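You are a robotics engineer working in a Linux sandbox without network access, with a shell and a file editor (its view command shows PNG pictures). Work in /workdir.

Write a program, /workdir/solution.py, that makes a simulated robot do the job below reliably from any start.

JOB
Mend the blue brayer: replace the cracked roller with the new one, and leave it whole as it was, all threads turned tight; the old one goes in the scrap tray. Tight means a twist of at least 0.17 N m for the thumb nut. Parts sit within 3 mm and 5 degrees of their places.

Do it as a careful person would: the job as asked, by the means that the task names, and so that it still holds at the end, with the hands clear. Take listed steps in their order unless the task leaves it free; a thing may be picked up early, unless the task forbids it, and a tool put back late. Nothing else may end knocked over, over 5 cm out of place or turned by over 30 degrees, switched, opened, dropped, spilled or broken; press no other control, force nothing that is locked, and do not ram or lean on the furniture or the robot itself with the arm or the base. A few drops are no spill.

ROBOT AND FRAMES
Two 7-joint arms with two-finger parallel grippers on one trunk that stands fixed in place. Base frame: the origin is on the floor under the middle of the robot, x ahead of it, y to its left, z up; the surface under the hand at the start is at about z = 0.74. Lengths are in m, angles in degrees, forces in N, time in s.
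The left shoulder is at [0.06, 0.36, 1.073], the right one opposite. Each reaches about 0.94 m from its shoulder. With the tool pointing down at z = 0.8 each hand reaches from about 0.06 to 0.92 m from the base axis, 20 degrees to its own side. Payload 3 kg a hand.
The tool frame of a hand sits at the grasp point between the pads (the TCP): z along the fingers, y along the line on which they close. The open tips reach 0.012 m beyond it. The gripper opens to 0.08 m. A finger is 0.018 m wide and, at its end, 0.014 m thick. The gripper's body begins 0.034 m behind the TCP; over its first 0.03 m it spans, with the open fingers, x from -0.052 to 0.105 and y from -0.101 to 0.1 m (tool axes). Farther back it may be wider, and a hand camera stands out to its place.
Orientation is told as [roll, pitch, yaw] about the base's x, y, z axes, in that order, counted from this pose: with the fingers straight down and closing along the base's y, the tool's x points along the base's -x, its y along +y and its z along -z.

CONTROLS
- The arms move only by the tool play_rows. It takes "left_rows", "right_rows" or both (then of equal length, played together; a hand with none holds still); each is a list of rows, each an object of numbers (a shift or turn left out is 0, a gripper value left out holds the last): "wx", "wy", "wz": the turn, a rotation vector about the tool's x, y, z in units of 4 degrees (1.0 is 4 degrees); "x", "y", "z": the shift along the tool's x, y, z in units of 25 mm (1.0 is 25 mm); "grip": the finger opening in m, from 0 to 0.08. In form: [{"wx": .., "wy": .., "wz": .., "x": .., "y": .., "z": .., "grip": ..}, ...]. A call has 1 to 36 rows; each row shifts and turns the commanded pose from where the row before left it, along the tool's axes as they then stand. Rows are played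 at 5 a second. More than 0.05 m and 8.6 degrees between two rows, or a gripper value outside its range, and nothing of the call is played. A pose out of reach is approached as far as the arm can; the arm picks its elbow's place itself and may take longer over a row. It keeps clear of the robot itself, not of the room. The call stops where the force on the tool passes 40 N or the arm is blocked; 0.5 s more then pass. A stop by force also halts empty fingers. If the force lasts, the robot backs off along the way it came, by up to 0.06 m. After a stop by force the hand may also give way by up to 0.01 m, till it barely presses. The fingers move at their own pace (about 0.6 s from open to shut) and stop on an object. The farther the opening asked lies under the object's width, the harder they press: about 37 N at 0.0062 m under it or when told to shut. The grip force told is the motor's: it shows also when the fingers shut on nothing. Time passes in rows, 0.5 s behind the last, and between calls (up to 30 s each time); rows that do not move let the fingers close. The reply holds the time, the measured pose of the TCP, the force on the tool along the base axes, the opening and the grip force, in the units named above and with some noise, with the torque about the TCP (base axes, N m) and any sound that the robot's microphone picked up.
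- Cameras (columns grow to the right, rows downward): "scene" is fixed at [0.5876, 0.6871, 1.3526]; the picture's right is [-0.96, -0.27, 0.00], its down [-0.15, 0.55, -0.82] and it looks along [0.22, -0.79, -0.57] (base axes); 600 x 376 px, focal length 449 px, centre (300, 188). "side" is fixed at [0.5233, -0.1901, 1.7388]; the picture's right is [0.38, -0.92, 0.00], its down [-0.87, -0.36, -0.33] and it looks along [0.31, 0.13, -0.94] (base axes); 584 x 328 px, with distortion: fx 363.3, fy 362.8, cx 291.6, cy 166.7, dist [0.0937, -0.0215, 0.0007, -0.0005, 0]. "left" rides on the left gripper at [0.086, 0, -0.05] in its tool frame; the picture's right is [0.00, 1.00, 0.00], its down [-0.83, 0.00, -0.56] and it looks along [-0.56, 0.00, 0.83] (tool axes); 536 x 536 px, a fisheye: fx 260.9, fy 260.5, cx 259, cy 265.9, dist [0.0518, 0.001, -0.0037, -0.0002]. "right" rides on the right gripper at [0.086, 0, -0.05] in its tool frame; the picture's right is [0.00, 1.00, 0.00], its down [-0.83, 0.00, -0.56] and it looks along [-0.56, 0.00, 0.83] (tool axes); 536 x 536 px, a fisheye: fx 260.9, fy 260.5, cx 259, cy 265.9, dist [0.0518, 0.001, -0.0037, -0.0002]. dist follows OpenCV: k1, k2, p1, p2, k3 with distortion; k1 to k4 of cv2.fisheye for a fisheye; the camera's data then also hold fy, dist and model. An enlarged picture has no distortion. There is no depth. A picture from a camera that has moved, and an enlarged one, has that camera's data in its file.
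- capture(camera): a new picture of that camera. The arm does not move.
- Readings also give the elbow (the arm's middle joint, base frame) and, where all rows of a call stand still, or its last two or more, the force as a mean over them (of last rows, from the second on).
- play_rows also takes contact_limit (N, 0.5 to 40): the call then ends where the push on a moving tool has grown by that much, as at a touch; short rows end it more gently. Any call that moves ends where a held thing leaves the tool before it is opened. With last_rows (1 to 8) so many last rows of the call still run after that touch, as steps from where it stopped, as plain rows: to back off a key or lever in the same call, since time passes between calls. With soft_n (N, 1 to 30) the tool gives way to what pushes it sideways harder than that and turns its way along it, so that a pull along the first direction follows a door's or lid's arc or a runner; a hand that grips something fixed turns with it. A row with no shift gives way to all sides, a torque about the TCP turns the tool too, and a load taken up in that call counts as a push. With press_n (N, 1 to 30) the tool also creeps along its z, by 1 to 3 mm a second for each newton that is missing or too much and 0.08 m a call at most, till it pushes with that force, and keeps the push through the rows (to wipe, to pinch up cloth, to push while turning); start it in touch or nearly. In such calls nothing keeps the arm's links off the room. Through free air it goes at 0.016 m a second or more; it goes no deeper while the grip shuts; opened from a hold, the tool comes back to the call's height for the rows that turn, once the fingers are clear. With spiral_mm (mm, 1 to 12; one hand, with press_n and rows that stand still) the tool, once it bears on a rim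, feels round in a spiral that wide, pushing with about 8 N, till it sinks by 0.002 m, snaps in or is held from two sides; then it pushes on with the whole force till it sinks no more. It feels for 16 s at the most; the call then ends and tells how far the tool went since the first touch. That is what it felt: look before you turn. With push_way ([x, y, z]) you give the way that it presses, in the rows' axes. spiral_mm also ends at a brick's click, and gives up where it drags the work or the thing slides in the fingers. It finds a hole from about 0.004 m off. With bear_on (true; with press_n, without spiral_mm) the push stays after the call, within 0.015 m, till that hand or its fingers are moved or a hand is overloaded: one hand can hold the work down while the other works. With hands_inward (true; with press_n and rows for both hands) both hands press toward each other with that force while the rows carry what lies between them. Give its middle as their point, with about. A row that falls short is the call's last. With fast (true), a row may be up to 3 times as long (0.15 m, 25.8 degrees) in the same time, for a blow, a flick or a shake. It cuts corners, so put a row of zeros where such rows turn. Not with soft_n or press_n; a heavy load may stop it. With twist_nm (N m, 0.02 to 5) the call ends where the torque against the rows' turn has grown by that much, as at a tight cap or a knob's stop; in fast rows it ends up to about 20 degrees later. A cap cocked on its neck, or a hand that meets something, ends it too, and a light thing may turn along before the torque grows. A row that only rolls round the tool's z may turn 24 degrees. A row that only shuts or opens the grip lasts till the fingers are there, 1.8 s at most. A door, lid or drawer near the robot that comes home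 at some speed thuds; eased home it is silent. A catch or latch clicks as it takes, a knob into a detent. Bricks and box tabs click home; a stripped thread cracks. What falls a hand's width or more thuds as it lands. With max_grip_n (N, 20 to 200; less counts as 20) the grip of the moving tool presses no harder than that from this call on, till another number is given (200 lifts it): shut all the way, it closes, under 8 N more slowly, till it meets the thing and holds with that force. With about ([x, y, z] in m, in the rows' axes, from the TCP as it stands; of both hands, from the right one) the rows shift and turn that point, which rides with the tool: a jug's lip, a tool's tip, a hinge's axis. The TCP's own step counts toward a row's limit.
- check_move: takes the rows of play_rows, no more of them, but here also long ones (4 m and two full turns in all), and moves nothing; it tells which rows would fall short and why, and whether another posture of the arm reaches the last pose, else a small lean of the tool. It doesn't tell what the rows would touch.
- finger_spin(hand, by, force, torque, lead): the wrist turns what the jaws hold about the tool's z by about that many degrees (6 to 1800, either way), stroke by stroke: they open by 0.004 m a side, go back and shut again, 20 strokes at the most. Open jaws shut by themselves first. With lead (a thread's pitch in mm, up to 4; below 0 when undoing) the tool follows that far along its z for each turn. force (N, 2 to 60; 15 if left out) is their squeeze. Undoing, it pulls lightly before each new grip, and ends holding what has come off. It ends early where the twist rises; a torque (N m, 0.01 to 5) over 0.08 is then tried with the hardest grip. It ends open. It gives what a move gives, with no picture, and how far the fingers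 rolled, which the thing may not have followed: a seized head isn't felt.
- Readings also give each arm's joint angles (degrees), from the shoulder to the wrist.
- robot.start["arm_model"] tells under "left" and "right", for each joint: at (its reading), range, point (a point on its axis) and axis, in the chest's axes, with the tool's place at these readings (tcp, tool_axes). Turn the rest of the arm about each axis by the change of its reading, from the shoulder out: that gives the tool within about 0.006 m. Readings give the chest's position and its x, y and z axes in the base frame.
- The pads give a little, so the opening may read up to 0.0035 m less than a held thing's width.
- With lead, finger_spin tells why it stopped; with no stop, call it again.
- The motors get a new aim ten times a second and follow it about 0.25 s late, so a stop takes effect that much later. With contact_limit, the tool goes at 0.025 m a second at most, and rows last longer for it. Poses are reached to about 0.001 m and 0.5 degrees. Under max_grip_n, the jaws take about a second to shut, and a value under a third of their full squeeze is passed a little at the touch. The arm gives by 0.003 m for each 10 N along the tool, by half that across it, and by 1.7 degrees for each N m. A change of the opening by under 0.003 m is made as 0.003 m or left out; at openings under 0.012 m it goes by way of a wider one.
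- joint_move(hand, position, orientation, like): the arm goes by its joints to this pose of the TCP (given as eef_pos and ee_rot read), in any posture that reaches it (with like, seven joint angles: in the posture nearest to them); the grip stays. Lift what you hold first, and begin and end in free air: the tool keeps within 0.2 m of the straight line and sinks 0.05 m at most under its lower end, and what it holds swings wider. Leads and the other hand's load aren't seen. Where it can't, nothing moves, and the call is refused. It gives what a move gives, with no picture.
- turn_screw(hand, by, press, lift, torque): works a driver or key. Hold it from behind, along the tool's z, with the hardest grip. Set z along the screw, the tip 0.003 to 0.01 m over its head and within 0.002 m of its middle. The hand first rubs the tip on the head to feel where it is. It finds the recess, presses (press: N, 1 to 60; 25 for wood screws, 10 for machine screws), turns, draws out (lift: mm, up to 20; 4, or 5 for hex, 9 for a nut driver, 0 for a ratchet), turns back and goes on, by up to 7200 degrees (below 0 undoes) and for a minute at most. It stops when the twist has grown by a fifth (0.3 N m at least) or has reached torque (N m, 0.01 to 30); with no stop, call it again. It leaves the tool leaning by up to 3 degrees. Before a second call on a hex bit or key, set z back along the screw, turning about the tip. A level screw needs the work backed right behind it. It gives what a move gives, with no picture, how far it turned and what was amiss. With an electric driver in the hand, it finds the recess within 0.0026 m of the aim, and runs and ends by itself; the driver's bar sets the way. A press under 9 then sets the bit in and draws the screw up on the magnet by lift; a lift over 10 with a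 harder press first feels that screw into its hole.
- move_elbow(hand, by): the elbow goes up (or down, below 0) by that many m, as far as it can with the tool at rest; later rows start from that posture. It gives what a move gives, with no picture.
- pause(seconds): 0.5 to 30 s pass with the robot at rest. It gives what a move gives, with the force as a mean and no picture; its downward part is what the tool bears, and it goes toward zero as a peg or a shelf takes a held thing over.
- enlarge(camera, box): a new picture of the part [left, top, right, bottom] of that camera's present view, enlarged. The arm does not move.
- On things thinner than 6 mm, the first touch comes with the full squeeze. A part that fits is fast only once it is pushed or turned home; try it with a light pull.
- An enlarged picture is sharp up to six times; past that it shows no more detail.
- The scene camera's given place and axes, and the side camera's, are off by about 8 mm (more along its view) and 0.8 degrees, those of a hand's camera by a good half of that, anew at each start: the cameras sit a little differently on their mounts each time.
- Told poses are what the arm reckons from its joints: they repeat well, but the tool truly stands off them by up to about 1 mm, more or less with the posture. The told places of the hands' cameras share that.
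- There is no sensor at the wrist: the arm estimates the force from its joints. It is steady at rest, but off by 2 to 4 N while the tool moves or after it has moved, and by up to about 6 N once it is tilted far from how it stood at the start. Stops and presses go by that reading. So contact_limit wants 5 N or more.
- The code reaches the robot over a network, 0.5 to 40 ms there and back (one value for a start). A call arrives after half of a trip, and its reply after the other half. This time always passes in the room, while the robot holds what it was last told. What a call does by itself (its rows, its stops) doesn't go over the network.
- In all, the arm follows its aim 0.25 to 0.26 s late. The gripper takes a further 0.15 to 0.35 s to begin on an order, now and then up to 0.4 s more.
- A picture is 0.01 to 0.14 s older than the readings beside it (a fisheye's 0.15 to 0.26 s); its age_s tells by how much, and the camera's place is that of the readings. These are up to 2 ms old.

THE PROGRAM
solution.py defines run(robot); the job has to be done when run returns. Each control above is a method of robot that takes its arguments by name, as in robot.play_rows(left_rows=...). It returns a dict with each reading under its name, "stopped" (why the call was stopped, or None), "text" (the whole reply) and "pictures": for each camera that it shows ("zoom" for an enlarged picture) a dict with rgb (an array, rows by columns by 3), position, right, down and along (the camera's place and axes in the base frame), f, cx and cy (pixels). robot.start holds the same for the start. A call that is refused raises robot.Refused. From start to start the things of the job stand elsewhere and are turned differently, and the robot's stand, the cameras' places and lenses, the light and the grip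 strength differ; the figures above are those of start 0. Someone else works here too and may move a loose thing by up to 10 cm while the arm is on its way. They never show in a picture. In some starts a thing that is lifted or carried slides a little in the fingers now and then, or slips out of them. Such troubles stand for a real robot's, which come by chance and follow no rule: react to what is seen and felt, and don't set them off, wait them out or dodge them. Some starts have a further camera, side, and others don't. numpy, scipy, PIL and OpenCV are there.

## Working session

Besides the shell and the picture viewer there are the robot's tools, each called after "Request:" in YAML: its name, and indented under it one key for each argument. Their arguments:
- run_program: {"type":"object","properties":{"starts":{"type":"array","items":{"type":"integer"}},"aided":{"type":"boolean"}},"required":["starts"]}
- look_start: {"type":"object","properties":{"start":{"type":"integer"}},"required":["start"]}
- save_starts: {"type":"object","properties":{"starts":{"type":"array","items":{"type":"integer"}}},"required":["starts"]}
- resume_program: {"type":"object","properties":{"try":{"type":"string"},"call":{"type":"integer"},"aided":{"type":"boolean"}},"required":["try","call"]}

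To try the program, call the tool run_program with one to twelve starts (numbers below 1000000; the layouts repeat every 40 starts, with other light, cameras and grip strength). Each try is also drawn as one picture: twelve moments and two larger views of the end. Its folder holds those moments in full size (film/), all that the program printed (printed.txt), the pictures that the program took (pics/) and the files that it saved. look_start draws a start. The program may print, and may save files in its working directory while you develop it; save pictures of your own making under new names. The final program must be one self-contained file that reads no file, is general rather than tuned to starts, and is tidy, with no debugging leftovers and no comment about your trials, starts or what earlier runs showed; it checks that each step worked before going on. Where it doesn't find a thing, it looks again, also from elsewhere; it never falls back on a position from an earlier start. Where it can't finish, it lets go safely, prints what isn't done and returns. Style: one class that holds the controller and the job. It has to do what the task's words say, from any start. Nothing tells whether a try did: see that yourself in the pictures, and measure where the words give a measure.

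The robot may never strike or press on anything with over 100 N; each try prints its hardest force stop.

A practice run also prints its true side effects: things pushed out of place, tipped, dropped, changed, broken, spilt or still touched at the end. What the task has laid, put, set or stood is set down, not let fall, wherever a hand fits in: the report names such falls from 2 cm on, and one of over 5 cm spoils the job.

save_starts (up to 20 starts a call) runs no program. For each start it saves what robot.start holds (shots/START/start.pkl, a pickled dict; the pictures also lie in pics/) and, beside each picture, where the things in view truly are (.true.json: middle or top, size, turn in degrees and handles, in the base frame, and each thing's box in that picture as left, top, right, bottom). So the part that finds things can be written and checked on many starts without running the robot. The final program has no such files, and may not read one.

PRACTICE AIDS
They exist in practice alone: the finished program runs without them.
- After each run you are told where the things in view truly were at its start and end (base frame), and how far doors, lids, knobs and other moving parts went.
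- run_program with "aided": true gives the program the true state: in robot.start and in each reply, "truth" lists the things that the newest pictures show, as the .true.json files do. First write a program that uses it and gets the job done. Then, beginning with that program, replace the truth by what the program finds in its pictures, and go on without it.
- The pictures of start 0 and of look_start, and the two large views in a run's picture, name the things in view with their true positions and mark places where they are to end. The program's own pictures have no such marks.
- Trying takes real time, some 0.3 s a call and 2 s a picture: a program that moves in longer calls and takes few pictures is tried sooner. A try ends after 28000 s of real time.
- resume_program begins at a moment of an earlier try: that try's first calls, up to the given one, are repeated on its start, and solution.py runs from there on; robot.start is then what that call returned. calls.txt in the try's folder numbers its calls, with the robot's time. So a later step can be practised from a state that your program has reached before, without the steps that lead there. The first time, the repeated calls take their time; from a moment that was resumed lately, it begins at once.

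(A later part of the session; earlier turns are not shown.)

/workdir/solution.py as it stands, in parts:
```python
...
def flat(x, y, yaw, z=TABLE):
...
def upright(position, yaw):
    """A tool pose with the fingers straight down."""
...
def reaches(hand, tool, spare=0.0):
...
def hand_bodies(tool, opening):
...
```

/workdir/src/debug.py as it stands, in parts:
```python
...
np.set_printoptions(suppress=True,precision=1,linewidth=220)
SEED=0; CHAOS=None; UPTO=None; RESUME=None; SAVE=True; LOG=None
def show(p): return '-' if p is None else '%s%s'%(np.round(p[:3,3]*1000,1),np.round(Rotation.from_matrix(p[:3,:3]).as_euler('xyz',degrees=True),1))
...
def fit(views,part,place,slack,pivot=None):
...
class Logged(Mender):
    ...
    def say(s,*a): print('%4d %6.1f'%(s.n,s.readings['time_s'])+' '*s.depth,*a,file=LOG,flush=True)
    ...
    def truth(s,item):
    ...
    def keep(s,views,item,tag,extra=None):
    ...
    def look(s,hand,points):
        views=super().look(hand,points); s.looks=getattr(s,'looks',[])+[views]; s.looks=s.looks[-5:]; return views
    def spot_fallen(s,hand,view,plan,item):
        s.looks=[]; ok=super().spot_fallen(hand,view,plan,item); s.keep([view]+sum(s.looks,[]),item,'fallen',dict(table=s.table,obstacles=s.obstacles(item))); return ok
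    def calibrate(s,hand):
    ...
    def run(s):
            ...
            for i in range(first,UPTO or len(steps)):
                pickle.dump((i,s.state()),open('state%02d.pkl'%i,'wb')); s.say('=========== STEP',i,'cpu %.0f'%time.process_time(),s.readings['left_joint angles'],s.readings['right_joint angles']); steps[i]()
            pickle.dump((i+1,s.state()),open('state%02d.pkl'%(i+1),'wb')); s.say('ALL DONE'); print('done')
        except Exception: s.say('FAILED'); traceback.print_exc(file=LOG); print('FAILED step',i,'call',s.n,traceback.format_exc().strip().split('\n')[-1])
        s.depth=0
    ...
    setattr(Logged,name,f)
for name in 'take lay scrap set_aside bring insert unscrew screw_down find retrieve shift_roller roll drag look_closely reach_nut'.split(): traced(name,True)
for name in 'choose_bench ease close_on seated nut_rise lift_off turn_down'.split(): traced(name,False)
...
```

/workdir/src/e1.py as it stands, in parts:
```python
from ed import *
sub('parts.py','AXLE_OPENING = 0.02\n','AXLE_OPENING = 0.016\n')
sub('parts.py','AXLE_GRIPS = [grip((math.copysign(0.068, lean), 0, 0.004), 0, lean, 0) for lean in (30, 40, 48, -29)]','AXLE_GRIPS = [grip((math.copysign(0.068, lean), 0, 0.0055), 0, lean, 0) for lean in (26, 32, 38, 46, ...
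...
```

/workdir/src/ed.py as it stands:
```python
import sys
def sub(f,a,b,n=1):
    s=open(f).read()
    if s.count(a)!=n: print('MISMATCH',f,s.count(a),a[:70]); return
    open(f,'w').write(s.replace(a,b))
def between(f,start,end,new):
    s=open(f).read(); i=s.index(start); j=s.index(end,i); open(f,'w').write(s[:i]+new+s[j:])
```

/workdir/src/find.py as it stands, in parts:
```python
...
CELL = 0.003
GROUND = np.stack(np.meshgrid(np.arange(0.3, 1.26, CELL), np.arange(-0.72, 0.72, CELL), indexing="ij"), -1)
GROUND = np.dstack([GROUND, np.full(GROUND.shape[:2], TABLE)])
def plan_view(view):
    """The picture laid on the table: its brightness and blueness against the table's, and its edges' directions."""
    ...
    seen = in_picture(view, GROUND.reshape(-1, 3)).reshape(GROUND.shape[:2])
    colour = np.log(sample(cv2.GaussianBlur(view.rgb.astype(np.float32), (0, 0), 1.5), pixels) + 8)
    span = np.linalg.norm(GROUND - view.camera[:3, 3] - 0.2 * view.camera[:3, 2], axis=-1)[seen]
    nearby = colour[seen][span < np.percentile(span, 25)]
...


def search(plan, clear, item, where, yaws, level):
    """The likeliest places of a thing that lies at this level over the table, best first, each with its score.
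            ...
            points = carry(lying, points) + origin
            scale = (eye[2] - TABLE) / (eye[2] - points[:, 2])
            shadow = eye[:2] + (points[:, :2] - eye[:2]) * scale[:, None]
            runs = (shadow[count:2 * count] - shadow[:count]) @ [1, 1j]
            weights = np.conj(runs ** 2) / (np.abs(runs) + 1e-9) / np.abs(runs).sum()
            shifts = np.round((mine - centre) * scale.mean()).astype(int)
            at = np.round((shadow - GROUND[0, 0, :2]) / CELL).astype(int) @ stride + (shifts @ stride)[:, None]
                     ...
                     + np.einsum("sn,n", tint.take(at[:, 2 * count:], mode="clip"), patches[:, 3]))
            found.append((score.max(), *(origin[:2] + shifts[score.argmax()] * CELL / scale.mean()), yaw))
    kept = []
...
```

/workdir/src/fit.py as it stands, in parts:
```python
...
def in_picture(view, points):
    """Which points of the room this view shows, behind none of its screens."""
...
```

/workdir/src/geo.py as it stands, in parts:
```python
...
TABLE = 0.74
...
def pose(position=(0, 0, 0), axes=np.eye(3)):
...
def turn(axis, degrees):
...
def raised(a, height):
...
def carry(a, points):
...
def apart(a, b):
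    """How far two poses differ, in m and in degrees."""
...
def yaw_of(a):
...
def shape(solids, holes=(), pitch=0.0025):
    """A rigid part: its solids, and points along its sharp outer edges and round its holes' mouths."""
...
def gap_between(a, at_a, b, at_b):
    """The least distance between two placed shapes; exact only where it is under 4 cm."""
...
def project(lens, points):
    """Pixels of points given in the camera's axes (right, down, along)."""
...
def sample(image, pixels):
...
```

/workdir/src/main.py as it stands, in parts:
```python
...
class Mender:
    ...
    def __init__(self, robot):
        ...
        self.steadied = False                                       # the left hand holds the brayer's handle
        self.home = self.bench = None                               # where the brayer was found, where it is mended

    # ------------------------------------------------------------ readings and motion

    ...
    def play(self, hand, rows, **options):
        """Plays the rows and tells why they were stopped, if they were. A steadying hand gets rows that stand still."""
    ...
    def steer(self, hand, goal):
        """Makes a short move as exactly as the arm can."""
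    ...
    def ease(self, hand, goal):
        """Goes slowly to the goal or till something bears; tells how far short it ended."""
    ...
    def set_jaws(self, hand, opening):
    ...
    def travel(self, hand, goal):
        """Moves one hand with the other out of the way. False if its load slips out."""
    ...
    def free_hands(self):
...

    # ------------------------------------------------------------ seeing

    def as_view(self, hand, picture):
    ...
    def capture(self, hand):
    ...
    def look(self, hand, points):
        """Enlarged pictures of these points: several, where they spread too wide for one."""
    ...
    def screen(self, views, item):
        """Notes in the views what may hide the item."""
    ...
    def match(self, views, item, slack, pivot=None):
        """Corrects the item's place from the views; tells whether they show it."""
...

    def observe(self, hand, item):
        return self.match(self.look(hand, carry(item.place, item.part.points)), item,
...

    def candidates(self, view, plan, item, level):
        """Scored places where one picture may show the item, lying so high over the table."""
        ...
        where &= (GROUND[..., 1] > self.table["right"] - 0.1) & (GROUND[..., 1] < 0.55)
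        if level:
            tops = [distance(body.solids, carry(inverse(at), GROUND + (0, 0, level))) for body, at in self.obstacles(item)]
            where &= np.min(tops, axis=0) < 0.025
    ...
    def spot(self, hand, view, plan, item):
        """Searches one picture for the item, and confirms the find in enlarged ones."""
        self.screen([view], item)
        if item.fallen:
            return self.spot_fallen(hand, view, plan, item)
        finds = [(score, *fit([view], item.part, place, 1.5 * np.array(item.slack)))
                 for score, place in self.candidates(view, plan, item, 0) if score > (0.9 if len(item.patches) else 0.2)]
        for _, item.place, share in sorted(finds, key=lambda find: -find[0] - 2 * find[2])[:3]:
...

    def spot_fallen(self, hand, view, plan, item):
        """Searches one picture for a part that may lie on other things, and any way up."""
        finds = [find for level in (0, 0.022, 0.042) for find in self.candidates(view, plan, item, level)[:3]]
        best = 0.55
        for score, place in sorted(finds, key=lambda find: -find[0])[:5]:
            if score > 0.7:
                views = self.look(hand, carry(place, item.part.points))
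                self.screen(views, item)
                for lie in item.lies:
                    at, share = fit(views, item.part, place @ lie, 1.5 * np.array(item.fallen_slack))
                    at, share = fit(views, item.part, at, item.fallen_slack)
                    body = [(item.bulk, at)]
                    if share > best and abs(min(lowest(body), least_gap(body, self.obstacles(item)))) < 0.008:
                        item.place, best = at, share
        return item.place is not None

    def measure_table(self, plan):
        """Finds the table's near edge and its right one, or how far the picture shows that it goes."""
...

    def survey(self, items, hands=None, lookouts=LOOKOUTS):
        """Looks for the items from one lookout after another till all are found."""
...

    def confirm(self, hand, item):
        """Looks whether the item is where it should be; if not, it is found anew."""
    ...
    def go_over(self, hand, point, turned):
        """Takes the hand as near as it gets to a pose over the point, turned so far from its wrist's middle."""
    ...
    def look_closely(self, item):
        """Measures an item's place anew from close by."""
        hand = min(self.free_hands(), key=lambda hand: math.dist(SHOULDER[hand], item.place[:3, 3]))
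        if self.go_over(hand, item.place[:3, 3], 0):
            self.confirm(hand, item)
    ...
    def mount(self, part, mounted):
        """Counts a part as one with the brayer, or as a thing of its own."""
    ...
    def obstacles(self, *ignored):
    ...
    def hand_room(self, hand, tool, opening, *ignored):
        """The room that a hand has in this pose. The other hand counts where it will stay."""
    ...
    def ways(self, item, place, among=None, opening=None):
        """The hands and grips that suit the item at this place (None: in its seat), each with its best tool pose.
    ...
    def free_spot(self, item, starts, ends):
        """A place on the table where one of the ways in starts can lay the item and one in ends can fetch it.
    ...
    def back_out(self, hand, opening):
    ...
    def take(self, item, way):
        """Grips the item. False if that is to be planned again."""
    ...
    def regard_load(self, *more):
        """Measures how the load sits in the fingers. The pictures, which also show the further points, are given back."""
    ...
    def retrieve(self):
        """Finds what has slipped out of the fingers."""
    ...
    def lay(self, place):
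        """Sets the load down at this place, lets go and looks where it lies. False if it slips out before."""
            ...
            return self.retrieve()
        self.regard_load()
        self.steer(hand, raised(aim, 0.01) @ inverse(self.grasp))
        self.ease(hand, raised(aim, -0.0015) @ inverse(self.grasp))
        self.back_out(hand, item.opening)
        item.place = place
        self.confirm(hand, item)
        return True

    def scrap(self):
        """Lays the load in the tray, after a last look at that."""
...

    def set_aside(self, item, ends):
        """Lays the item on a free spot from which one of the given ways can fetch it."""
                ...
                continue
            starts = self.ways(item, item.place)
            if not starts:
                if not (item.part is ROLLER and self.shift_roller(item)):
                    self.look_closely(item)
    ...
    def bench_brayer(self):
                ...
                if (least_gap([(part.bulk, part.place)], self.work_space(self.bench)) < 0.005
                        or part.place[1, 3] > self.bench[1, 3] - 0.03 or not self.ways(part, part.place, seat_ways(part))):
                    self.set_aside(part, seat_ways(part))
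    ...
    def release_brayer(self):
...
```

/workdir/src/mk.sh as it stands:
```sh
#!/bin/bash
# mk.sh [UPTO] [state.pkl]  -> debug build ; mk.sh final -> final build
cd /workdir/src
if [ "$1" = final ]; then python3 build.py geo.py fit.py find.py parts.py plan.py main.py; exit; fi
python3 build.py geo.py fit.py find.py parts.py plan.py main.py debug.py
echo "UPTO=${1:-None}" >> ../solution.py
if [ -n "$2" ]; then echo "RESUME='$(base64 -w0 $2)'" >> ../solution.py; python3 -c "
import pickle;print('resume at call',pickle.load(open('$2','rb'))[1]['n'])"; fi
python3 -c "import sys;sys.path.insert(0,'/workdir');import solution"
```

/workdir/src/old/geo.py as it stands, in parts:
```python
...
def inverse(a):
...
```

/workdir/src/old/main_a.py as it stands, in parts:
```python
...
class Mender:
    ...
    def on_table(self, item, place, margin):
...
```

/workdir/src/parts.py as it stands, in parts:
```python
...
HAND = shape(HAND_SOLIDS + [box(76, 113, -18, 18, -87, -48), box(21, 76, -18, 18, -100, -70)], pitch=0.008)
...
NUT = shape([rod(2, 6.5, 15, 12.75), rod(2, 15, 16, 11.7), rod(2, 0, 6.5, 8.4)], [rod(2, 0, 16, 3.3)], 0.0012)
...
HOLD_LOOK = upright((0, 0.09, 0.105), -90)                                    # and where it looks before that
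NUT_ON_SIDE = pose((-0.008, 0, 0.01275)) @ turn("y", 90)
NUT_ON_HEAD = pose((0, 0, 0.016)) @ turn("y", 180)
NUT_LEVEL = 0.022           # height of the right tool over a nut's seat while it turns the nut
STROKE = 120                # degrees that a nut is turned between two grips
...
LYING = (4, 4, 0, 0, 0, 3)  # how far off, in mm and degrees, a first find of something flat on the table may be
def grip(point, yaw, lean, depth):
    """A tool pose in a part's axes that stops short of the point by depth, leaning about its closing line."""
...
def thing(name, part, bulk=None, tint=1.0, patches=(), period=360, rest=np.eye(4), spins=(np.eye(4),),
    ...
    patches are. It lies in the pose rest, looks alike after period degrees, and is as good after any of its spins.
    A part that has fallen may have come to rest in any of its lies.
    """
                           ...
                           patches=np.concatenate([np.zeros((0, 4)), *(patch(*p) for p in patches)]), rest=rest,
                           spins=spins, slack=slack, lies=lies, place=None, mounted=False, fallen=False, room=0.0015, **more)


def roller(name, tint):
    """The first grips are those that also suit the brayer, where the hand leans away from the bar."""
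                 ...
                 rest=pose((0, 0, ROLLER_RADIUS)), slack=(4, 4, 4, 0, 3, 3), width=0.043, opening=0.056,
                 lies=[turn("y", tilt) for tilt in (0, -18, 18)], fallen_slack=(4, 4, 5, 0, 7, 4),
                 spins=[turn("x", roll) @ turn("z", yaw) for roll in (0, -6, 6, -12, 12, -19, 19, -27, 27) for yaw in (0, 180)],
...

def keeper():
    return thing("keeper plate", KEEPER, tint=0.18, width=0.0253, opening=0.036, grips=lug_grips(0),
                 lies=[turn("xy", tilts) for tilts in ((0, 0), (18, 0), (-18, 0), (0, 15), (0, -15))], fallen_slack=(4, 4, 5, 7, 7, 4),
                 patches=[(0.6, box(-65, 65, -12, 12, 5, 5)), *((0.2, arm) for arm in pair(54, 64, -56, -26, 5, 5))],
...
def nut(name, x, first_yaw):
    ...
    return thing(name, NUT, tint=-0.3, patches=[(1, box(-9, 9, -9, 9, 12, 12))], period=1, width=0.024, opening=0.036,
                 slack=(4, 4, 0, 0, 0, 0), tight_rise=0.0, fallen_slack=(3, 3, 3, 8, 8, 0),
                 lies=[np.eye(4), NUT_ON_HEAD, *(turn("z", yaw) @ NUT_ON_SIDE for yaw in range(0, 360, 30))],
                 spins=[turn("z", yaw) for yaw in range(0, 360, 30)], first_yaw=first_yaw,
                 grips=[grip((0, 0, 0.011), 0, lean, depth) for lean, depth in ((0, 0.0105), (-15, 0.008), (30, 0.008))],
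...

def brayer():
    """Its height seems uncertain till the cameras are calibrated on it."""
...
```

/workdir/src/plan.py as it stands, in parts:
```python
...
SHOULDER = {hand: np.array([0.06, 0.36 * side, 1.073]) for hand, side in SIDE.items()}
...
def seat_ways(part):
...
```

```bash
cd /workdir/src; cp find.py old/find_032.py; python3 - <<'E'
from ed import *
# ---- parts
sub('parts.py','''NUT_ON_SIDE = pose((-0.008, 0, 0.01275)) @ turn("y", 90)
NUT_ON_HEAD = pose((0, 0, 0.016)) @ turn("y", 180)
''','')
sub('parts.py','A part that has fallen may have come to rest in any of its lies.','A part that has fallen may have come to rest in any of its lies (yaw, roll and pitch), the likeliest first.')
sub('parts.py','lies=[turn("y", tilt) for tilt in (0, -18, 18)]','lies=[(0, 0, 0), (0, 0, -18), (0, 0, 18)]')
sub('parts.py','lies=[turn("xy", tilts) for tilts in ((0, 0), (18, 0), (-18, 0), (0, 15), (0, -15))]','lies=[(0, 0, 0), (0, 18, 0), (0, -18, 0), (0, 0, 15), (0, 0, -15)]')
sub('parts.py','''fallen_slack=(3, 3, 3, 8, 8, 0),
                 lies=[np.eye(4), NUT_ON_HEAD, *(turn("z", yaw) @ NUT_ON_SIDE for yaw in range(0, 360, 30))],
''','''fallen_slack=(3, 3, 3, 3, 7, 8),
                 lies=[(yaw, 0, pitch) for pitch, step in ((0, 360), (180, 360), (49, 30), (90, 30), (22, 60))
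                       for yaw in range(0, 360, step)],
''')
sub('parts.py','''def keeper():''','''# Grips on a nut that is not upright, each with the tilt at which the hand, leaning right back, can lay it down again.
TIPPINGS = [(grip((0, 0, height), 0, lean, depth), -24 - lean)
            for lean, height, depth in ((-45, 0.011, 0.0085), (-75, 0.011, 0.007), (-132, 0, 0.0035), (-180, 0.011, 0.01))]


def keeper():''')
# ---- find
sub('find.py','''    colour = np.log(sample(cv2.GaussianBlur(view.rgb.astype(np.float32), (0, 0), 1.5), pixels) + 8)
''','''    colour = np.log(sample(cv2.GaussianBlur(view.rgb.astype(np.float32), (0, 0), 1.5), pixels) + 8)
''')
sub('find.py','''def search(plan''','''def on_table(eye, points):
    """Where the lines of sight through these points meet the table."""
    return eye[:2] + (points[:, :2] - eye[:2]) * (eye[2] - TABLE) / (eye[2] - points[:, 2:])


def right_colour(view, plan, item, place):
    """Whether the picture has about the item's tint where that would be."""
    points = carry(place, item.patches[item.patches[:, 3] > 0, :3])
    cells = (on_table(plan.camera[:3, 3], points[in_picture(view, points)]) - GROUND[0, 0, :2]) / CELL
    return len(cells) > 10 and 0.3 < np.median(sample(plan.blue, cells[None, :, ::-1])) / item.tint < 2.6


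def search(plan''')
sub('find.py','''            scale = (eye[2] - TABLE) / (eye[2] - points[:, 2])
            shadow = eye[:2] + (points[:, :2] - eye[:2]) * scale[:, None]
''','''            scale, shadow = np.mean((eye[2] - TABLE) / (eye[2] - points[:, 2])), on_table(eye, points)
''')
sub('find.py','* scale.mean()).astype','* scale).astype')
sub('find.py','CELL / scale.mean())','CELL / scale)')
# ---- main
between('main.py','    def observe(self','    def candidates(','''    def settled(self, item, place, eye):
        """The place moved along the line of sight till the item rests on something; None if nothing is near enough."""
        ray, others = (place[:3, 3] - eye) / math.dist(place[:3, 3], eye), self.obstacles(item)
        for depth in np.arange(0.016, -0.016, -0.001):
            body = [(item.bulk, pose(depth * ray) @ place)]
            if lowest(body) > -0.0005 and least_gap(body, others) > -0.002:
                return body[0][1] if min(lowest(body), least_gap(body, others)) < 0.003 else None
        return None

    def best_lie(self, views, item, place):
        """How a fallen part lies near this place, and the share of its outline that the views bear out."""
        self.screen(views, item)
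        eye, middle = views[0].camera[:3, 3], item.part.bounds.mid

        def refit(at, slack):
            at = self.settled(item, at, eye)
            if at is None:
                return None, 0.0
            return fit(views, item.part, at, slack, pose(carry(at, middle)) @ turn("z", yaw_of(at @ turn("z", 90)) - 90))

        centre = pose(carry(place, middle)) @ turn("z", yaw_of(place))
        lies = [place] + [centre @ turn("xyz", (roll, pitch, yaw)) @ pose(-middle) for yaw, roll, pitch in item.lies]
        rough = [(*refit(lie, 1.5 * np.array(item.fallen_slack)), 0.04 / (1 + n)) for n, lie in enumerate(lies)]
        rough = sorted(rough, key=lambda r: -r[1] - r[2])[:4]
        fine = [(*refit(at, item.fallen_slack), bonus) for at, share, bonus in rough if share]
        return max(fine, key=lambda r: r[1] + r[2], default=(None, 0.0))[:2]

    def observe(self, hand, item):
        views = self.look(hand, carry(item.place, item.part.points))
        if not item.fallen:
            return self.match(views, item, item.slack)
        place, share = self.best_lie(views, item, item.place)
        if share > 0.5:
            item.place = place
        return share > 0.5

''')
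sub('main.py','''        if level:
            tops''','''        if item.fallen:
            where &= np.linalg.norm(GROUND - eye, axis=-1) < 2 * (eye[2] - TABLE)
        if level:
            tops''')
between('main.py','    def spot_fallen(','    def measure_table(','''    def spot_fallen(self, hand, view, plan, item):
        """Searches one picture for a part that may lie on other things and any way up, first near where it was lost."""
        eye, sights, best = view.camera[:3, 3], [], 0.55
        finds = [(score - 2 * math.dist(place[:2, 3], item.lost[:2]), place) for level in (0, 0.022, 0.042)
                 for score, place in self.candidates(view, plan, item, level) if score > 0.6]
        for _, place in sorted(finds, key=lambda find: -find[0]):
            sight = on_table(eye, carry(place, item.part.bounds.mid[None]))[0]
            place = self.settled(item, place, eye)
            if (place is not None and len(sights) < 4 and right_colour(view, plan, item, place)
                    and all(math.dist(sight, s) > 0.01 or apart(place, p)[0] > 0.008 or apart(place, p)[1] > 20 for s, p in sights)):
                sights.append((sight, place))
                place, share = self.best_lie(self.look(hand, carry(place, 1.2 * item.part.points)), item, place)
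                if share > best and right_colour(view, plan, item, place):
                    item.place, best = place, share
        return item.place is not None

''')
between('main.py','    def survey(','    def confirm(','''    def scan(self, hand, items):
        """Searches what the hand's camera shows for the items; gives that picture laid on the table."""
        view = self.capture(hand)
        plan = plan_view(view)
        found = [item for item in items if self.spot(hand, view, plan, item)]
        for item in found[:-1]:         # what was found later may hide a part of these
            self.observe(hand, item)
        return plan

    def survey(self, items, hands=None, lookouts=LOOKOUTS):
        """Looks for the items from one lookout after another till all are found."""
        for item in items:
            item.place = None
        for index in range(len(lookouts["right"])):
            for hand in hands or self.free_hands():
                missing = [item for item in items if item.place is None]
                lookout = lookouts[hand][index]
                if missing and self.hand_room(hand, lookout, 0.08) > 0.03:
                    self.travel(hand, lookout)
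                    plan = self.scan(hand, missing)
                    if lookout is LOOKOUTS["right"][0] and self.brayer.slack is not LYING:
                        self.measure_table(plan)

    def find(self, item, hands=None):
        """Looks for the item from all lookouts; a part that is not found upright on the table counts as fallen."""
        if not item.fallen:
            item.lost = item.lost if item.place is None else item.place[:3, 3]
            self.survey([item], hands)
            item.fallen = item.place is None and bool(item.lies)
        if item.fallen:
            self.find_fallen(item)
        if item.place is None:
            raise RuntimeError(f"the {item.name} is nowhere to be seen")

    def find_fallen(self, item):
        """Looks round where the part was lost, each time from another side first, and then from all lookouts."""
        self.release_brayer()
        item.place, hand = None, self.nearest_hand(item.lost)
        for turned in itertools.islice(self.sides, 2):
            if self.go_over(hand, np.r_[item.lost[:2], TABLE + 0.04], turned):
                self.set_jaws(hand, 0.08)
                self.scan(hand, [item])
            if item.place is not None:
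                return
        self.survey([item])

''')
E
grep -n "measure_table\|self.table\[" main.py
```

```text
227:        where = maximum_filter(clear, 15) & (GROUND[..., 0] > self.table["front"]) & (GROUND[..., 0] < 1.08)
228:        where &= (GROUND[..., 1] > self.table["right"] - 0.1) & (GROUND[..., 1] < 0.55)
267:    def measure_table(self, plan):
271:        self.table["front"] = np.median(GROUND[top[:, ahead].argmax(0), 0, 0])
272:        beside = np.abs(GROUND[:, 0, 0] - self.table["front"] - 0.15) < 0.1
273:        self.table["right"] = np.median(GROUND[0, top[beside].argmax(1), 1])
296:                        self.measure_table(plan)
396:        return (carry(place, item.bulk.points)[:, :2] - (self.table["front"], self.table["right"])).min()
458:        benches = [flat(x, y, yaw) for x in np.arange(self.table["front"] + 0.08, 0.8, 0.01)
479:                 for x in np.arange(self.table["front"] + 0.03, 0.9, 0.02)
480:                 for y in np.arange(self.table["right"] + 0.03, 0.25, 0.02)]
```

```bash
cd /workdir/src; python3 - <<'E'
from ed import *
between('main.py','    def scan(','    def confirm(','''    def scan(self, hand, items, measuring=False):
        """Searches what the hand's camera shows for the items."""
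        view = self.capture(hand)
        plan = plan_view(view)
        if measuring:
            self.measure_table(plan)
        found = [item for item in items if self.spot(hand, view, plan, item)]
        for item in found[:-1]:         # what was found later may hide a part of these
            self.observe(hand, item)

    def survey(self, items, hands=None, lookouts=LOOKOUTS):
        """Looks for the items from one lookout after another till all are found."""
        for item in items:
            item.place = None
        for index in range(len(lookouts["right"])):
            for hand in hands or self.free_hands():
                missing = [item for item in items if item.place is None]
                lookout = lookouts[hand][index]
                if missing and self.hand_room(hand, lookout, 0.08) > 0.03:
                    self.travel(hand, lookout)
                    self.scan(hand, missing, measuring=lookout is LOOKOUTS["right"][0])

    def find(self, item, hands=None):
        """Looks for the item from all lookouts; a part that is not found upright on the table counts as fallen."""
        if item.place is not None:
            item.lost = item.place[:3, 3]
        if not item.fallen:
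            self.survey([item], hands)
            item.fallen = item.place is None and bool(item.lies)
        if item.fallen:
            self.find_fallen(item)
        if item.place is None:
            raise RuntimeError(f"the {item.name} is nowhere to be seen")

    def find_fallen(self, item):
        """Looks round where the part was lost, each time from another side first, and then from all lookouts."""
        self.release_brayer()
        item.place, hand = None, self.nearest_hand(item.lost)
        self.set_jaws(hand, 0.08)
        for turned in itertools.islice(self.sides, 2):
            if self.go_over(hand, np.r_[item.lost[:2], TABLE + 0.04], turned):
                self.scan(hand, [item])
            if item.place is not None:
                return
        self.survey([item])

''')
sub('main.py','''        hand = min(self.free_hands(), key=lambda hand: math.dist(SHOULDER[hand], item.place[:3, 3]))
        if self.go_over(hand, item.place[:3, 3], 0):''','''        hand = self.nearest_hand(item.place[:3, 3])
        if self.go_over(hand, item.place[:3, 3], next(self.sides)):''')
sub('main.py','''    # ------------------------------------------------------------ seeing
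''','''    def nearest_hand(self, point):
        return min(self.free_hands(), key=lambda hand: math.dist(SHOULDER[hand], point))

    # ------------------------------------------------------------ seeing
''')
sub('main.py','''where it is mended
''','''where it is mended
        self.sides = itertools.cycle((40, -30, 100))                # the hand's turn for each further look at a place
''')
sub('parts.py','the likeliest first.\n','the likeliest first;\n    it is sought first round the point where it was lost.\n')
sub('parts.py','''lies=lies, place=None, mounted=False, fallen=False, room=0.0015, **more)''','''lies=lies, place=None, mounted=False, fallen=False,
                           lost=np.array([0.75, 0, TABLE]), room=0.0015, **more)''')
sub('main.py','''        self.regard_load()
        self.steer(hand, raised(aim, 0.01) @ inverse(self.grasp))
        self.ease(hand, raised(aim, -0.0015) @ inverse(self.grasp))
        self.back_out(hand, item.opening)
        item.place = place
''','''        self.regard_load()
        if self.hand_room(hand, aim @ inverse(self.grasp), item.width, item) <= 0:     # it has turned in the fingers
            aim = ways[0].tool @ self.grasp
            aim = raised(aim, lowest([(item.bulk, place)]) - lowest([(item.bulk, aim)]))
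        self.steer(hand, raised(aim, 0.01) @ inverse(self.grasp))
        self.ease(hand, raised(aim, -0.0015) @ inverse(self.grasp))
        self.back_out(hand, item.opening)
        item.place, item.fallen = place, toppled(item, place)
''')
sub('parts.py','''def brayer():''','''def toppled(item, place):
    return item.part is NUT and place[2, 2] < math.cos(math.radians(20))


def brayer():''')
sub('main.py','''    def set_aside(self, item, ends):''','''    def tip_up(self, item):
        """Turns a nut toward upright by as much as the hand can lean. False if no grip suits it as it lies."""
        for grasp, tilt in TIPPINGS:
            for way in self.ways(item, item.place, plain_ways(self.free_hands(), [grasp])):
                upright_ways = plain_ways([way.hand], item.grips)
                spot = self.free_spot(item, upright_ways, upright_ways).place
                places = [spot @ turn("z", yaw) @ turn("y", tilt) for yaw in range(0, 360, 30)]
                places = [raised(place, -lowest([(item.bulk, place)])) for place in places]
                laid = [(end.cost, place) for place in places for end in self.ways(item, place, [way])]
                if laid:
                    if self.take(item, way):
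                        self.lay(min(laid, key=operator.itemgetter(0))[1])
                    return True
        return False

    def set_aside(self, item, ends):''')
sub('main.py','''            starts = self.ways(item, item.place)
            if not starts:
                if not''','''            if toppled(item, item.place) and self.tip_up(item):
                continue
            starts = self.ways(item, item.place)
            if not starts:
                if not''')
sub('main.py','''                        or part.place[1, 3] > self.bench[1, 3] - 0.03 or not self.ways(part, part.place, seat_ways(part))):''','''                        or part.place[1, 3] > self.bench[1, 3] - 0.03 or toppled(part, part.place)
                        or not self.ways(part, part.place, seat_ways(part))):''')
E
grep -n "def bring" -A22 main.py | head -30
```

```text
694:    def bring(self, item):
695-        """Takes the item to its goal, by way of a free spot if no one grip suits both ends."""
696-        for _ in range(2 * TRIES):
697-            if self.delivered(item):
698-                return
699-            goal = self.goal_of(item)
700-            if goal is None:
701-                self.steady_brayer()
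702-            elif item.mounted:
703-                self.bench_brayer()
704-            ends = self.ways(item, goal, plain_ways(SIDE, item.grips) if self.load else None)
705-            if not ends:
706-                raise RuntimeError(f"no hand can put the {item.name} where it belongs")
707-            starts = self.held_ways(goal) if self.load else self.ways(item, item.place, ends)
708-            if not starts and not self.ways(item, item.place):
709-                self.release_brayer()
710-            if not starts:
711-                self.set_aside(item, ends)
712-            elif self.load or self.take(item, starts[0]):
713-                self.insert() if goal is None else self.scrap() if item is self.old else self.lay(goal)
714-        raise RuntimeError(f"the {item.name} would not go where it belongs")
715-
716-    # ------------------------------------------------------------ work on the brayer
```

```bash
cd /workdir/src; cat > t34.py <<'E'
from t31 import *
import time
class Off(Mender):
    def __init__(s,d,V,item):
        s.obs=d['extra']['obstacles']; s.table=d['extra']['table']; s.V=V; s.board=None; s.d=d
    def obstacles(s,*a): return s.obs
    def look(s,hand,points):
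        c=points.mean(0); best=[]
        for v in s.V[1:]:
            p=project(v.lens,carry(inverse(v.camera),points))
            if np.mean(np.all((p>0)&(p<v.rgb.shape[1::-1]),1))>.4: best.append((-v.lens['f'],len(best),v))
        print('   cand',np.round(c*1000),len(best),end=' ')
        return [b[2] for b in sorted(best)[:1 if np.ptp(points,axis=0).max()<.05 else 2]] or [s.V[0]]
    def best_lie(s,*a):
        t=time.process_time(); p,sh=super().best_lie(*a); print('->',None if p is None else (np.round(carry(p,a[1].part.bounds.mid)*1000,1).tolist(),round(math.degrees(math.acos(p[2,2])))),round(sh,2),'cpu %.1f'%(time.process_time()-t)); return p,sh
def item_of(name):
    return nut(name,0,0) if 'nut' in name else keeper() if 'keeper' in name else roller(name,.55 if 'new' in name else .2)
if __name__=='__main__':
  for f in sys.argv[1:]:
    f=glob.glob('../runs/0*_start'+f+'*_fallen.pkl')[0]; d,V=load(f); it=item_of(d['name']); it.fallen=True
    T=[t for t in d['truth'] or [] if t['name'] in d['name']]
    print(f[8:],[(np.round(np.array(t['centre'])*1000).astype(int).tolist(),t['tilt']) for t in T])
    if T: it.lost=np.array(T[1 if '154/v107' in f else 0]['centre'])+(.02,.02,0)
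    m=Off(d,V,it); t=time.process_time(); ok=m.spot('right',V[0],plan_view(V[0]),it); print('  ',ok,'cpu %.1f'%(time.process_time()-t))
E
export OMP_NUM_THREADS=1 OPENBLAS_NUM_THREADS=1; python3 t34.py 128/v026 145/v023 136/v023 136/v025 154/v107 > a.txt 2>&1 & python3 t34.py 123/v092 128/v023 229/v023 218/v030 121/v085 > b.txt 2>&1; wait; cat a.txt b.txt
```

```text
029_start128/v026_172_nearthumbnut_fallen.pkl [([572, -54, 751], 49), ([712, 38, 789], 0)]
   cand [570. -56. 752.] 3 -> ([571.5, -53.2, 747.8], 50) 0.72 cpu 2.8
   cand [625.  71. 782.] 2 -> ([621.1, 74.5, 762.8], 63) 0.55 cpu 3.0
   cand [635. 134. 791.] 2 -> ([630.4, 124.4, 792.1], 91) 0.39 cpu 3.1
   cand [781. 182. 764.] 1 -> ([792.0, 195.9, 752.4], 87) 0.4 cpu 2.3
   True cpu 14.4
029_start145/v023_144_nearthumbnut_fallen.pkl [([626, -295, 751], 49), ([746, -180, 789], 0)]
   cand [ 683. -155.  784.] 1 -> ([684.7, -159.7, 784.8], 85) 0.36 cpu 3.2
   cand [ 631. -294.  752.] 2 -> ([627.9, -296.7, 749.4], 50) 0.59 cpu 2.9
   cand [629.  75. 765.] 1 -> ([619.4, 76.1, 761.2], 87) 0.47 cpu 2.5
   cand [684. -71. 791.] 1 -> ([683.8, -73.7, 790.8], 78) 0.48 cpu 2.7
   True cpu 14.5
029_start136/v023_144_nearthumbnut_fallen.pkl [([600, -105, 748], 180), ([733, 10, 789], 0)]
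   cand [ 600. -108.  752.] 1 -> ([599.8, -104.8, 743.6], 177) 0.6 cpu 2.7
   cand [684.  45. 791.] 3 -> ([686.2, 39.1, 787.2], 93) 0.39 cpu 3.0
   cand [ 801. -153.  780.] 1 -> ([803.6, -151.9, 779.7], 54) 0.52 cpu 3.0
   cand [ 689. -128.  780.] 0 -> ([689.4, -129.2, 775.3], 74) 0.68 cpu 2.9
   True cpu 14.6
029_start136/v025_158_nearthumbnut_fallen.pkl [([600, -105, 748], 180), ([733, 10, 789], 0)]
   cand [ 600. -102.  752.] 2 -> ([600.0, -107.8, 746.9], 177) 0.71 cpu 2.5
   cand [681.  52. 791.] 1 -> ([677.6, 40.0, 783.3], 61) 0.59 cpu 3.2
   cand [695. -80. 767.] 1 -> ([698.5, -81.1, 770.6], 108) 0.41 cpu 3.1
   cand [ 799. -149.  784.] 1 -> ([804.6, -157.3, 775.4], 40) 0.47 cpu 2.0
   True cpu 13.7
029_start154/v107_700_farthumbnut_fallen.pkl [([610, -9, 789], 0), ([708, -13, 800], 0)]
   cand [615.  58. 784.] 1 -> ([621.8, 57.9, 786.2], 113) 0.5 cpu 2.9
   cand [778. 238. 752.] 4 -> ([774.4, 224.1, 750.8], 43) 0.31 cpu 2.1
   cand [614.  73. 789.] 1 -> ([615.0, 69.7, 787.9], 113) 0.5 cpu 2.8
   cand [771. 220. 765.] 4 -> ([774.4, 224.2, 750.8], 43) 0.31 cpu 2.2
   False cpu 12.6
029_start123/v092_604_nearthumbnut_fallen.pkl []
   cand [ 692. -290.  760.] 1 -> ([695.5, -293.4, 746.8], 1) 0.65 cpu 2.9
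   cand [ 686. -219.  752.] 1 -> ([688.2, -220.3, 743.3], 178) 0.7 cpu 3.1
   cand [707. -58. 785.] 1 -> ([709.0, -56.2, 785.6], 118) 0.41 cpu 3.2
   cand [777. 163. 765.] 2 -> ([777.0, 163.2, 759.3], 40) 0.36 cpu 2.7
   True cpu 15.3
029_start128/v023_142_nearthumbnut_fallen.pkl [([611, -8, 791], 16), ([712, 38, 789], 0)]
   cand [610.  -6. 786.] 3 -> ([611.7, -6.2, 787.5], 14) 0.57 cpu 3.1
   cand [640.  38. 783.] 4 -> ([643.2, 37.4, 786.2], 65) 0.37 cpu 2.1
   cand [635. 134. 791.] 3 -> ([638.9, 148.1, 781.5], 40) 0.53 cpu 2.3
   cand [781. 182. 764.] 2 -> ([791.3, 204.5, 752.2], 85) 0.42 cpu 2.2
   True cpu 12.8
032_start229/v023_143_nearthumbnut_fallen.pkl [([642, -36, 789], 0), ([742, -17, 789], 0)]
   cand [644. -35. 788.] 2 -> ([642.2, -33.2, 784.0], 1) 0.75 cpu 2.8
   cand [681.   1. 785.] 3 -> ([680.2, -3.8, 787.4], 51) 0.25 cpu 2.7
   cand [679. 174. 764.] 1 -> ([674.5, 174.6, 758.9], 100) 0.38 cpu 2.4
   cand [ 801. -240.  780.] 1 -> ([801.7, -238.4, 780.6], 54) 0.39 cpu 3.0
   True cpu 13.9
032_start218/v030_179_nearthumbnut_fallen.pkl [([694, -306, 748], 0), ([764, -140, 789], 0)]
   cand [ 692. -305.  752.] 1 -> ([695.5, -307.7, 744.5], 1) 0.78 cpu 2.8
   cand [ 852. -287.  765.] 1 -> ([852.4, -282.4, 770.1], 90) 0.35 cpu 2.9
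   cand [ 853. -379.  768.] 1 -> ([844.5, -386.6, 755.9], 61) 0.31 cpu 2.8
   cand [ 704. -109.  785.] 1 -> ([706.5, -109.5, 784.6], 70) 0.36 cpu 3.0
   True cpu 14.7
029_start121/v085_581_nearthumbnut_fallen.pkl [([574, -40, 764], 0), ([575, -33, 748], 0)]
   cand [574. -34. 760.] 2 -> ([572.2, -30.0, 750.6], 4) 0.75 cpu 2.5
   cand [570. -57. 752.] 2 -> ([573.9, -55.2, 763.1], 66) 0.21 cpu 2.5
   cand [ 736. -105.  780.] 1 -> ([734.8, -103.9, 780.8], 60) 0.42 cpu 2.8
   cand [ 737. -113.  771.] 1 -> ([738.5, -114.8, 779.2], 60) 0.41 cpu 2.8
   False cpu 13.5
```

```bash
cd /workdir/src; python3 - <<'E'
from ed import *
sub('main.py','''        fine = [(*refit(at, item.fallen_slack), bonus) for at, share, bonus in rough if share]
        return max(fine, key=lambda r: r[1] + r[2], default=(None, 0.0))[:2]
''','''        fine = [(*refit(at, item.fallen_slack), bonus) for at, share, bonus in rough if share]
        for at, share, _ in sorted(fine, key=lambda r: -r[1] - r[2]):
            if share and self.settled(item, at, eye) is not None:
                return self.settled(item, at, eye), share
        return None, 0.0
''')
sub('debug.py','SEED=0; CHAOS=None;','SEED=0; CHAOS=None; STRESS={};')
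sub('debug.py',"s.looks=s.looks[-5:]; return views","s.looks=s.looks[-6:]; return views")
sub('debug.py',"dict(table=s.table,obstacles=s.obstacles(item))); return ok","""dict(table=s.table,obstacles=s.obstacles(item),lost=item.lost,sizes=[len(l) for l in s.looks])); return ok
    def best_lie(s,views,item,place):
        p,sh=super().best_lie(views,item,place); keep=item.place; item.place=p
        s.say('lie',item.name,len(views),'share %.2f'%sh,None if p is None else (np.round(carry(p,item.part.bounds.mid)*1000),'tilt %.0f'%math.degrees(math.acos(np.clip(p[2,2],-1,1)))),s.truth(item)); item.place=keep
        FITS.clear()
        if keep is not None: s.keep(views,item,'lie',dict(table=s.table,obstacles=s.obstacles(item),found=p))
        return p,sh
    def stress(s,item,count):
        s.release_brayer()
        for k in range(count):
            s.say('------------ DROP',k,item.name); n=s.n; t0=s.readings['time_s']; R=s.rng
            try:
                for _ in range(5):
                    if s.load or s.take(item,s.ways(item,item.place,plain_ways(['right'],item.grips))[0]): break
                for _ in range(500):
                    u=R.random(); g=1 if item.part is NUT else 1.6
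                    p=carry(s.brayer.place,(R.uniform(-.08,.07)*g,R.uniform(-.08*g,.02),0)) if u<.55 else (s.cradle if u<.65 and s.cradle.place is not None else s.new if u<.75 and item is not s.new else s.brayer).place[:3,3]+R.uniform(-.12,.12,3)*(1,1,0)
                    lean=R.choice([0,0,15,30,45,-20]) if item.part is NUT else R.choice([0,0,10])
                    t=upright((*p[:2],TABLE+.03),R.uniform(-40,120))@turn('y',lean)
                    if p[0]<s.table['front']+.085*g or p[1]>.12 or not reaches('right',raised(t,.06),.02) or not reaches('right',t,.02): continue
                    for lift in np.arange(0,.1,.004):
                        B=hand_bodies(raised(t,lift),item.opening)+[(item.bulk,raised(t,lift)@s.grasp)]
                        if lowest(B)>.009 and least_gap(B,s.obstacles(item))>.008: break
                    else: continue
                    t=raised(t,lift+(R.uniform(0,.015) if item.part is NUT else 0))
                    if math.dist(t[:2,3],s.board.place[:2,3])>.1 and least_gap(B,[(s.board.bulk,s.board.place)])>.039: break
                if not s.travel('right',t): s.say('NATURAL slip')
                else:
                    v=R.normal(size=2)*.3; s.play('right',[{'grip':item.width+.008,'x':v[0]*.5,'y':v[1]*.2}]); s.say('INJECTED',show(s.load.place)); s.play('right',[{'z':-.4}])
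                s.retrieve(); first=s.truth(item)
                s.set_aside(item,seat_ways(item) if item is not s.old else plain_ways(['right'],item.grips))
                s.say('RESULT ok',item.name,'first:',first,'| end:',s.truth(item),'calls',s.n-n,'time %.0f'%(s.readings['time_s']-t0))
            except Exception:
                s.say('RESULT FAIL',item.name,traceback.format_exc().strip().split('\\n')[-1],[(t['centre'],t['tilt']) for t in s.readings.get('truth',[]) if t['name'] in item.name]); traceback.print_exc(file=LOG); raise""")
sub('debug.py',"steps[i]()\n","steps[i]()\n                for name,count in STRESS.get(i,()): s.stress({'nut':s.nuts[0],'keeper':s.keeper,'new':s.new}[name],count)\n")
sub('debug.py',"look_closely reach_nut'","look_closely reach_nut tip_up'")
E
./mk.sh 3; echo "STRESS={2:[('nut',6)]}" >> ../solution.py; export OMP_NUM_THREADS=1 OPENBLAS_NUM_THREADS=1; cat > t35.py <<'E'
from t11 import *
m=mk(6); m.bench=m.brayer.place; it=m.nuts[0]; m.mount(it,False)
for tilt in (22,49,90,180):
    p=flat(.66,-.3,40)@turn('y',tilt); it.place=raised(p,-lowest([(it.bulk,p)])); 
    for g,t in TIPPINGS:
        w=m.ways(it,it.place,plain_ways(['right'],[g]))
        if w:
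            places = [flat(.66,-.3,yaw) @ turn("y", t) for yaw in range(0, 360, 30)]
            places = [raised(place, -lowest([(it.bulk, place)])) for place in places]
            laid = [end for place in places for end in m.ways(it, place, w)]
            print(tilt,t,show(w[0].tool),round(1000*lowest(hand_bodies(w[0].tool,.036)),1),len(laid),laid and round(1000*lowest(hand_bodies(laid[0].tool,.036)),1))
E
python3 t35.py
```

```text
(no output)
```

```bash
cd /workdir/src; export OMP_NUM_THREADS=1 OPENBLAS_NUM_THREADS=1; cat >> t35.py <<'E'
    print(tilt,show(it.place),[(round(1000*lowest(hand_bodies(it.place@g,.036)),1),reaches('right',it.place@g),round(1000*m.hand_room('right',it.place@g,.036,it)),round(1000*gap_between(HAND,it.place@g,it.bulk,it.place))) for g,t in TIPPINGS])
for i in m.things:
    if i.place is not None: print(i.name,show(i.place))
E
python3 t35.py
```

```text
22 [ 660.   -300.    743.15] mm  rpy [-0. 22. 40.] [(np.float64(5.8), True, -6, 30), (np.float64(-43.8), True, 0, 27), (np.float64(-134.6), True, 0, 30), (np.float64(-263.9), True, 0, 32)]
49 [ 660.   -300.    746.34] mm  rpy [ 0. 49. 40.] [(np.float64(8.9), True, -5, 30), (np.float64(4.2), True, -6, 27), (np.float64(-99.5), True, 0, 30), (np.float64(-205.6), True, 0, 32)]
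90 [ 660.   -300.    752.75] mm  rpy [-40.  90.   0.] [(np.float64(2.9), True, -20, 30), (np.float64(4.8), True, -5, 27), (np.float64(-24.6), True, 0, 30), (np.float64(-100.2), True, 0, 32)]
180 [ 660. -300.  756.] mm  rpy [-180.    0. -140.] [(np.float64(-225.2), False, 0, 30), (np.float64(-112.1), False, 0, 27), (np.float64(2.5), True, -20, 30), (np.float64(2.5), True, -6, 32)]
instruction board [888.87 -43.59 740.  ] mm  rpy [ 0. 27. -5.]
scrap tray [710. 200. 740.] mm  rpy [0. 0. 3.]
brayer [ 619.73 -147.99  740.  ] mm  rpy [0. 0. 1.]
new roller [ 775. -205.  762.] mm  rpy [   0.    0. -131.]
near thumb nut [ 660. -300.  756.] mm  rpy [-180.    0. -140.]
roller cradle [ 710. -340.  740.] mm  rpy [0. 0. 0.]<sys>:0: UserWarning: Gimbal lock detected. Setting third angle to zero since it is not possible to uniquely determine all angles.
```

```bash
cd /workdir/src; export OMP_NUM_THREADS=1 OPENBLAS_NUM_THREADS=1; sed -i 's/flat(.66,-.3,/flat(.58,-.42,/g' t35.py; python3 t35.py 2>&1 | grep -v np.float | head -8; tail -3 ../solution.py
```

```text
<sys>:0: UserWarning: Gimbal lock detected. Setting third angle to zero since it is not possible to uniquely determine all angles.
22 21 [ 580.61 -419.49  761.17] mm  rpy [ 180.   23. -140.] 5.8 10 5.6
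49 21 [ 586.81 -414.28  762.04] mm  rpy [-180.   -4. -140.] 8.9 10 5.6
49 51 [ 584.01 -416.64  759.85] mm  rpy [-180.   26. -140.] 4.2 10 4.4
90 51 [ 589.81 -411.76  759.51] mm  rpy [-180.  -15. -140.] 4.8 10 4.4
180 108 [ 580.45 -422.56  758.34] mm  rpy [180. -48. 100.] 2.5 10 4.5
180 156 [ 580. -420.  755.] mm  rpy [180.   0. 160.] 2.5 12 3.0
instruction board [888.87 -43.59 740.  ] mm  rpy [ 0. 27. -5.]
    LOG=open('log.txt','w'); Logged(robot).run(); LOG.close()
UPTO=3
STRESS={2:[('nut',6)]}
```

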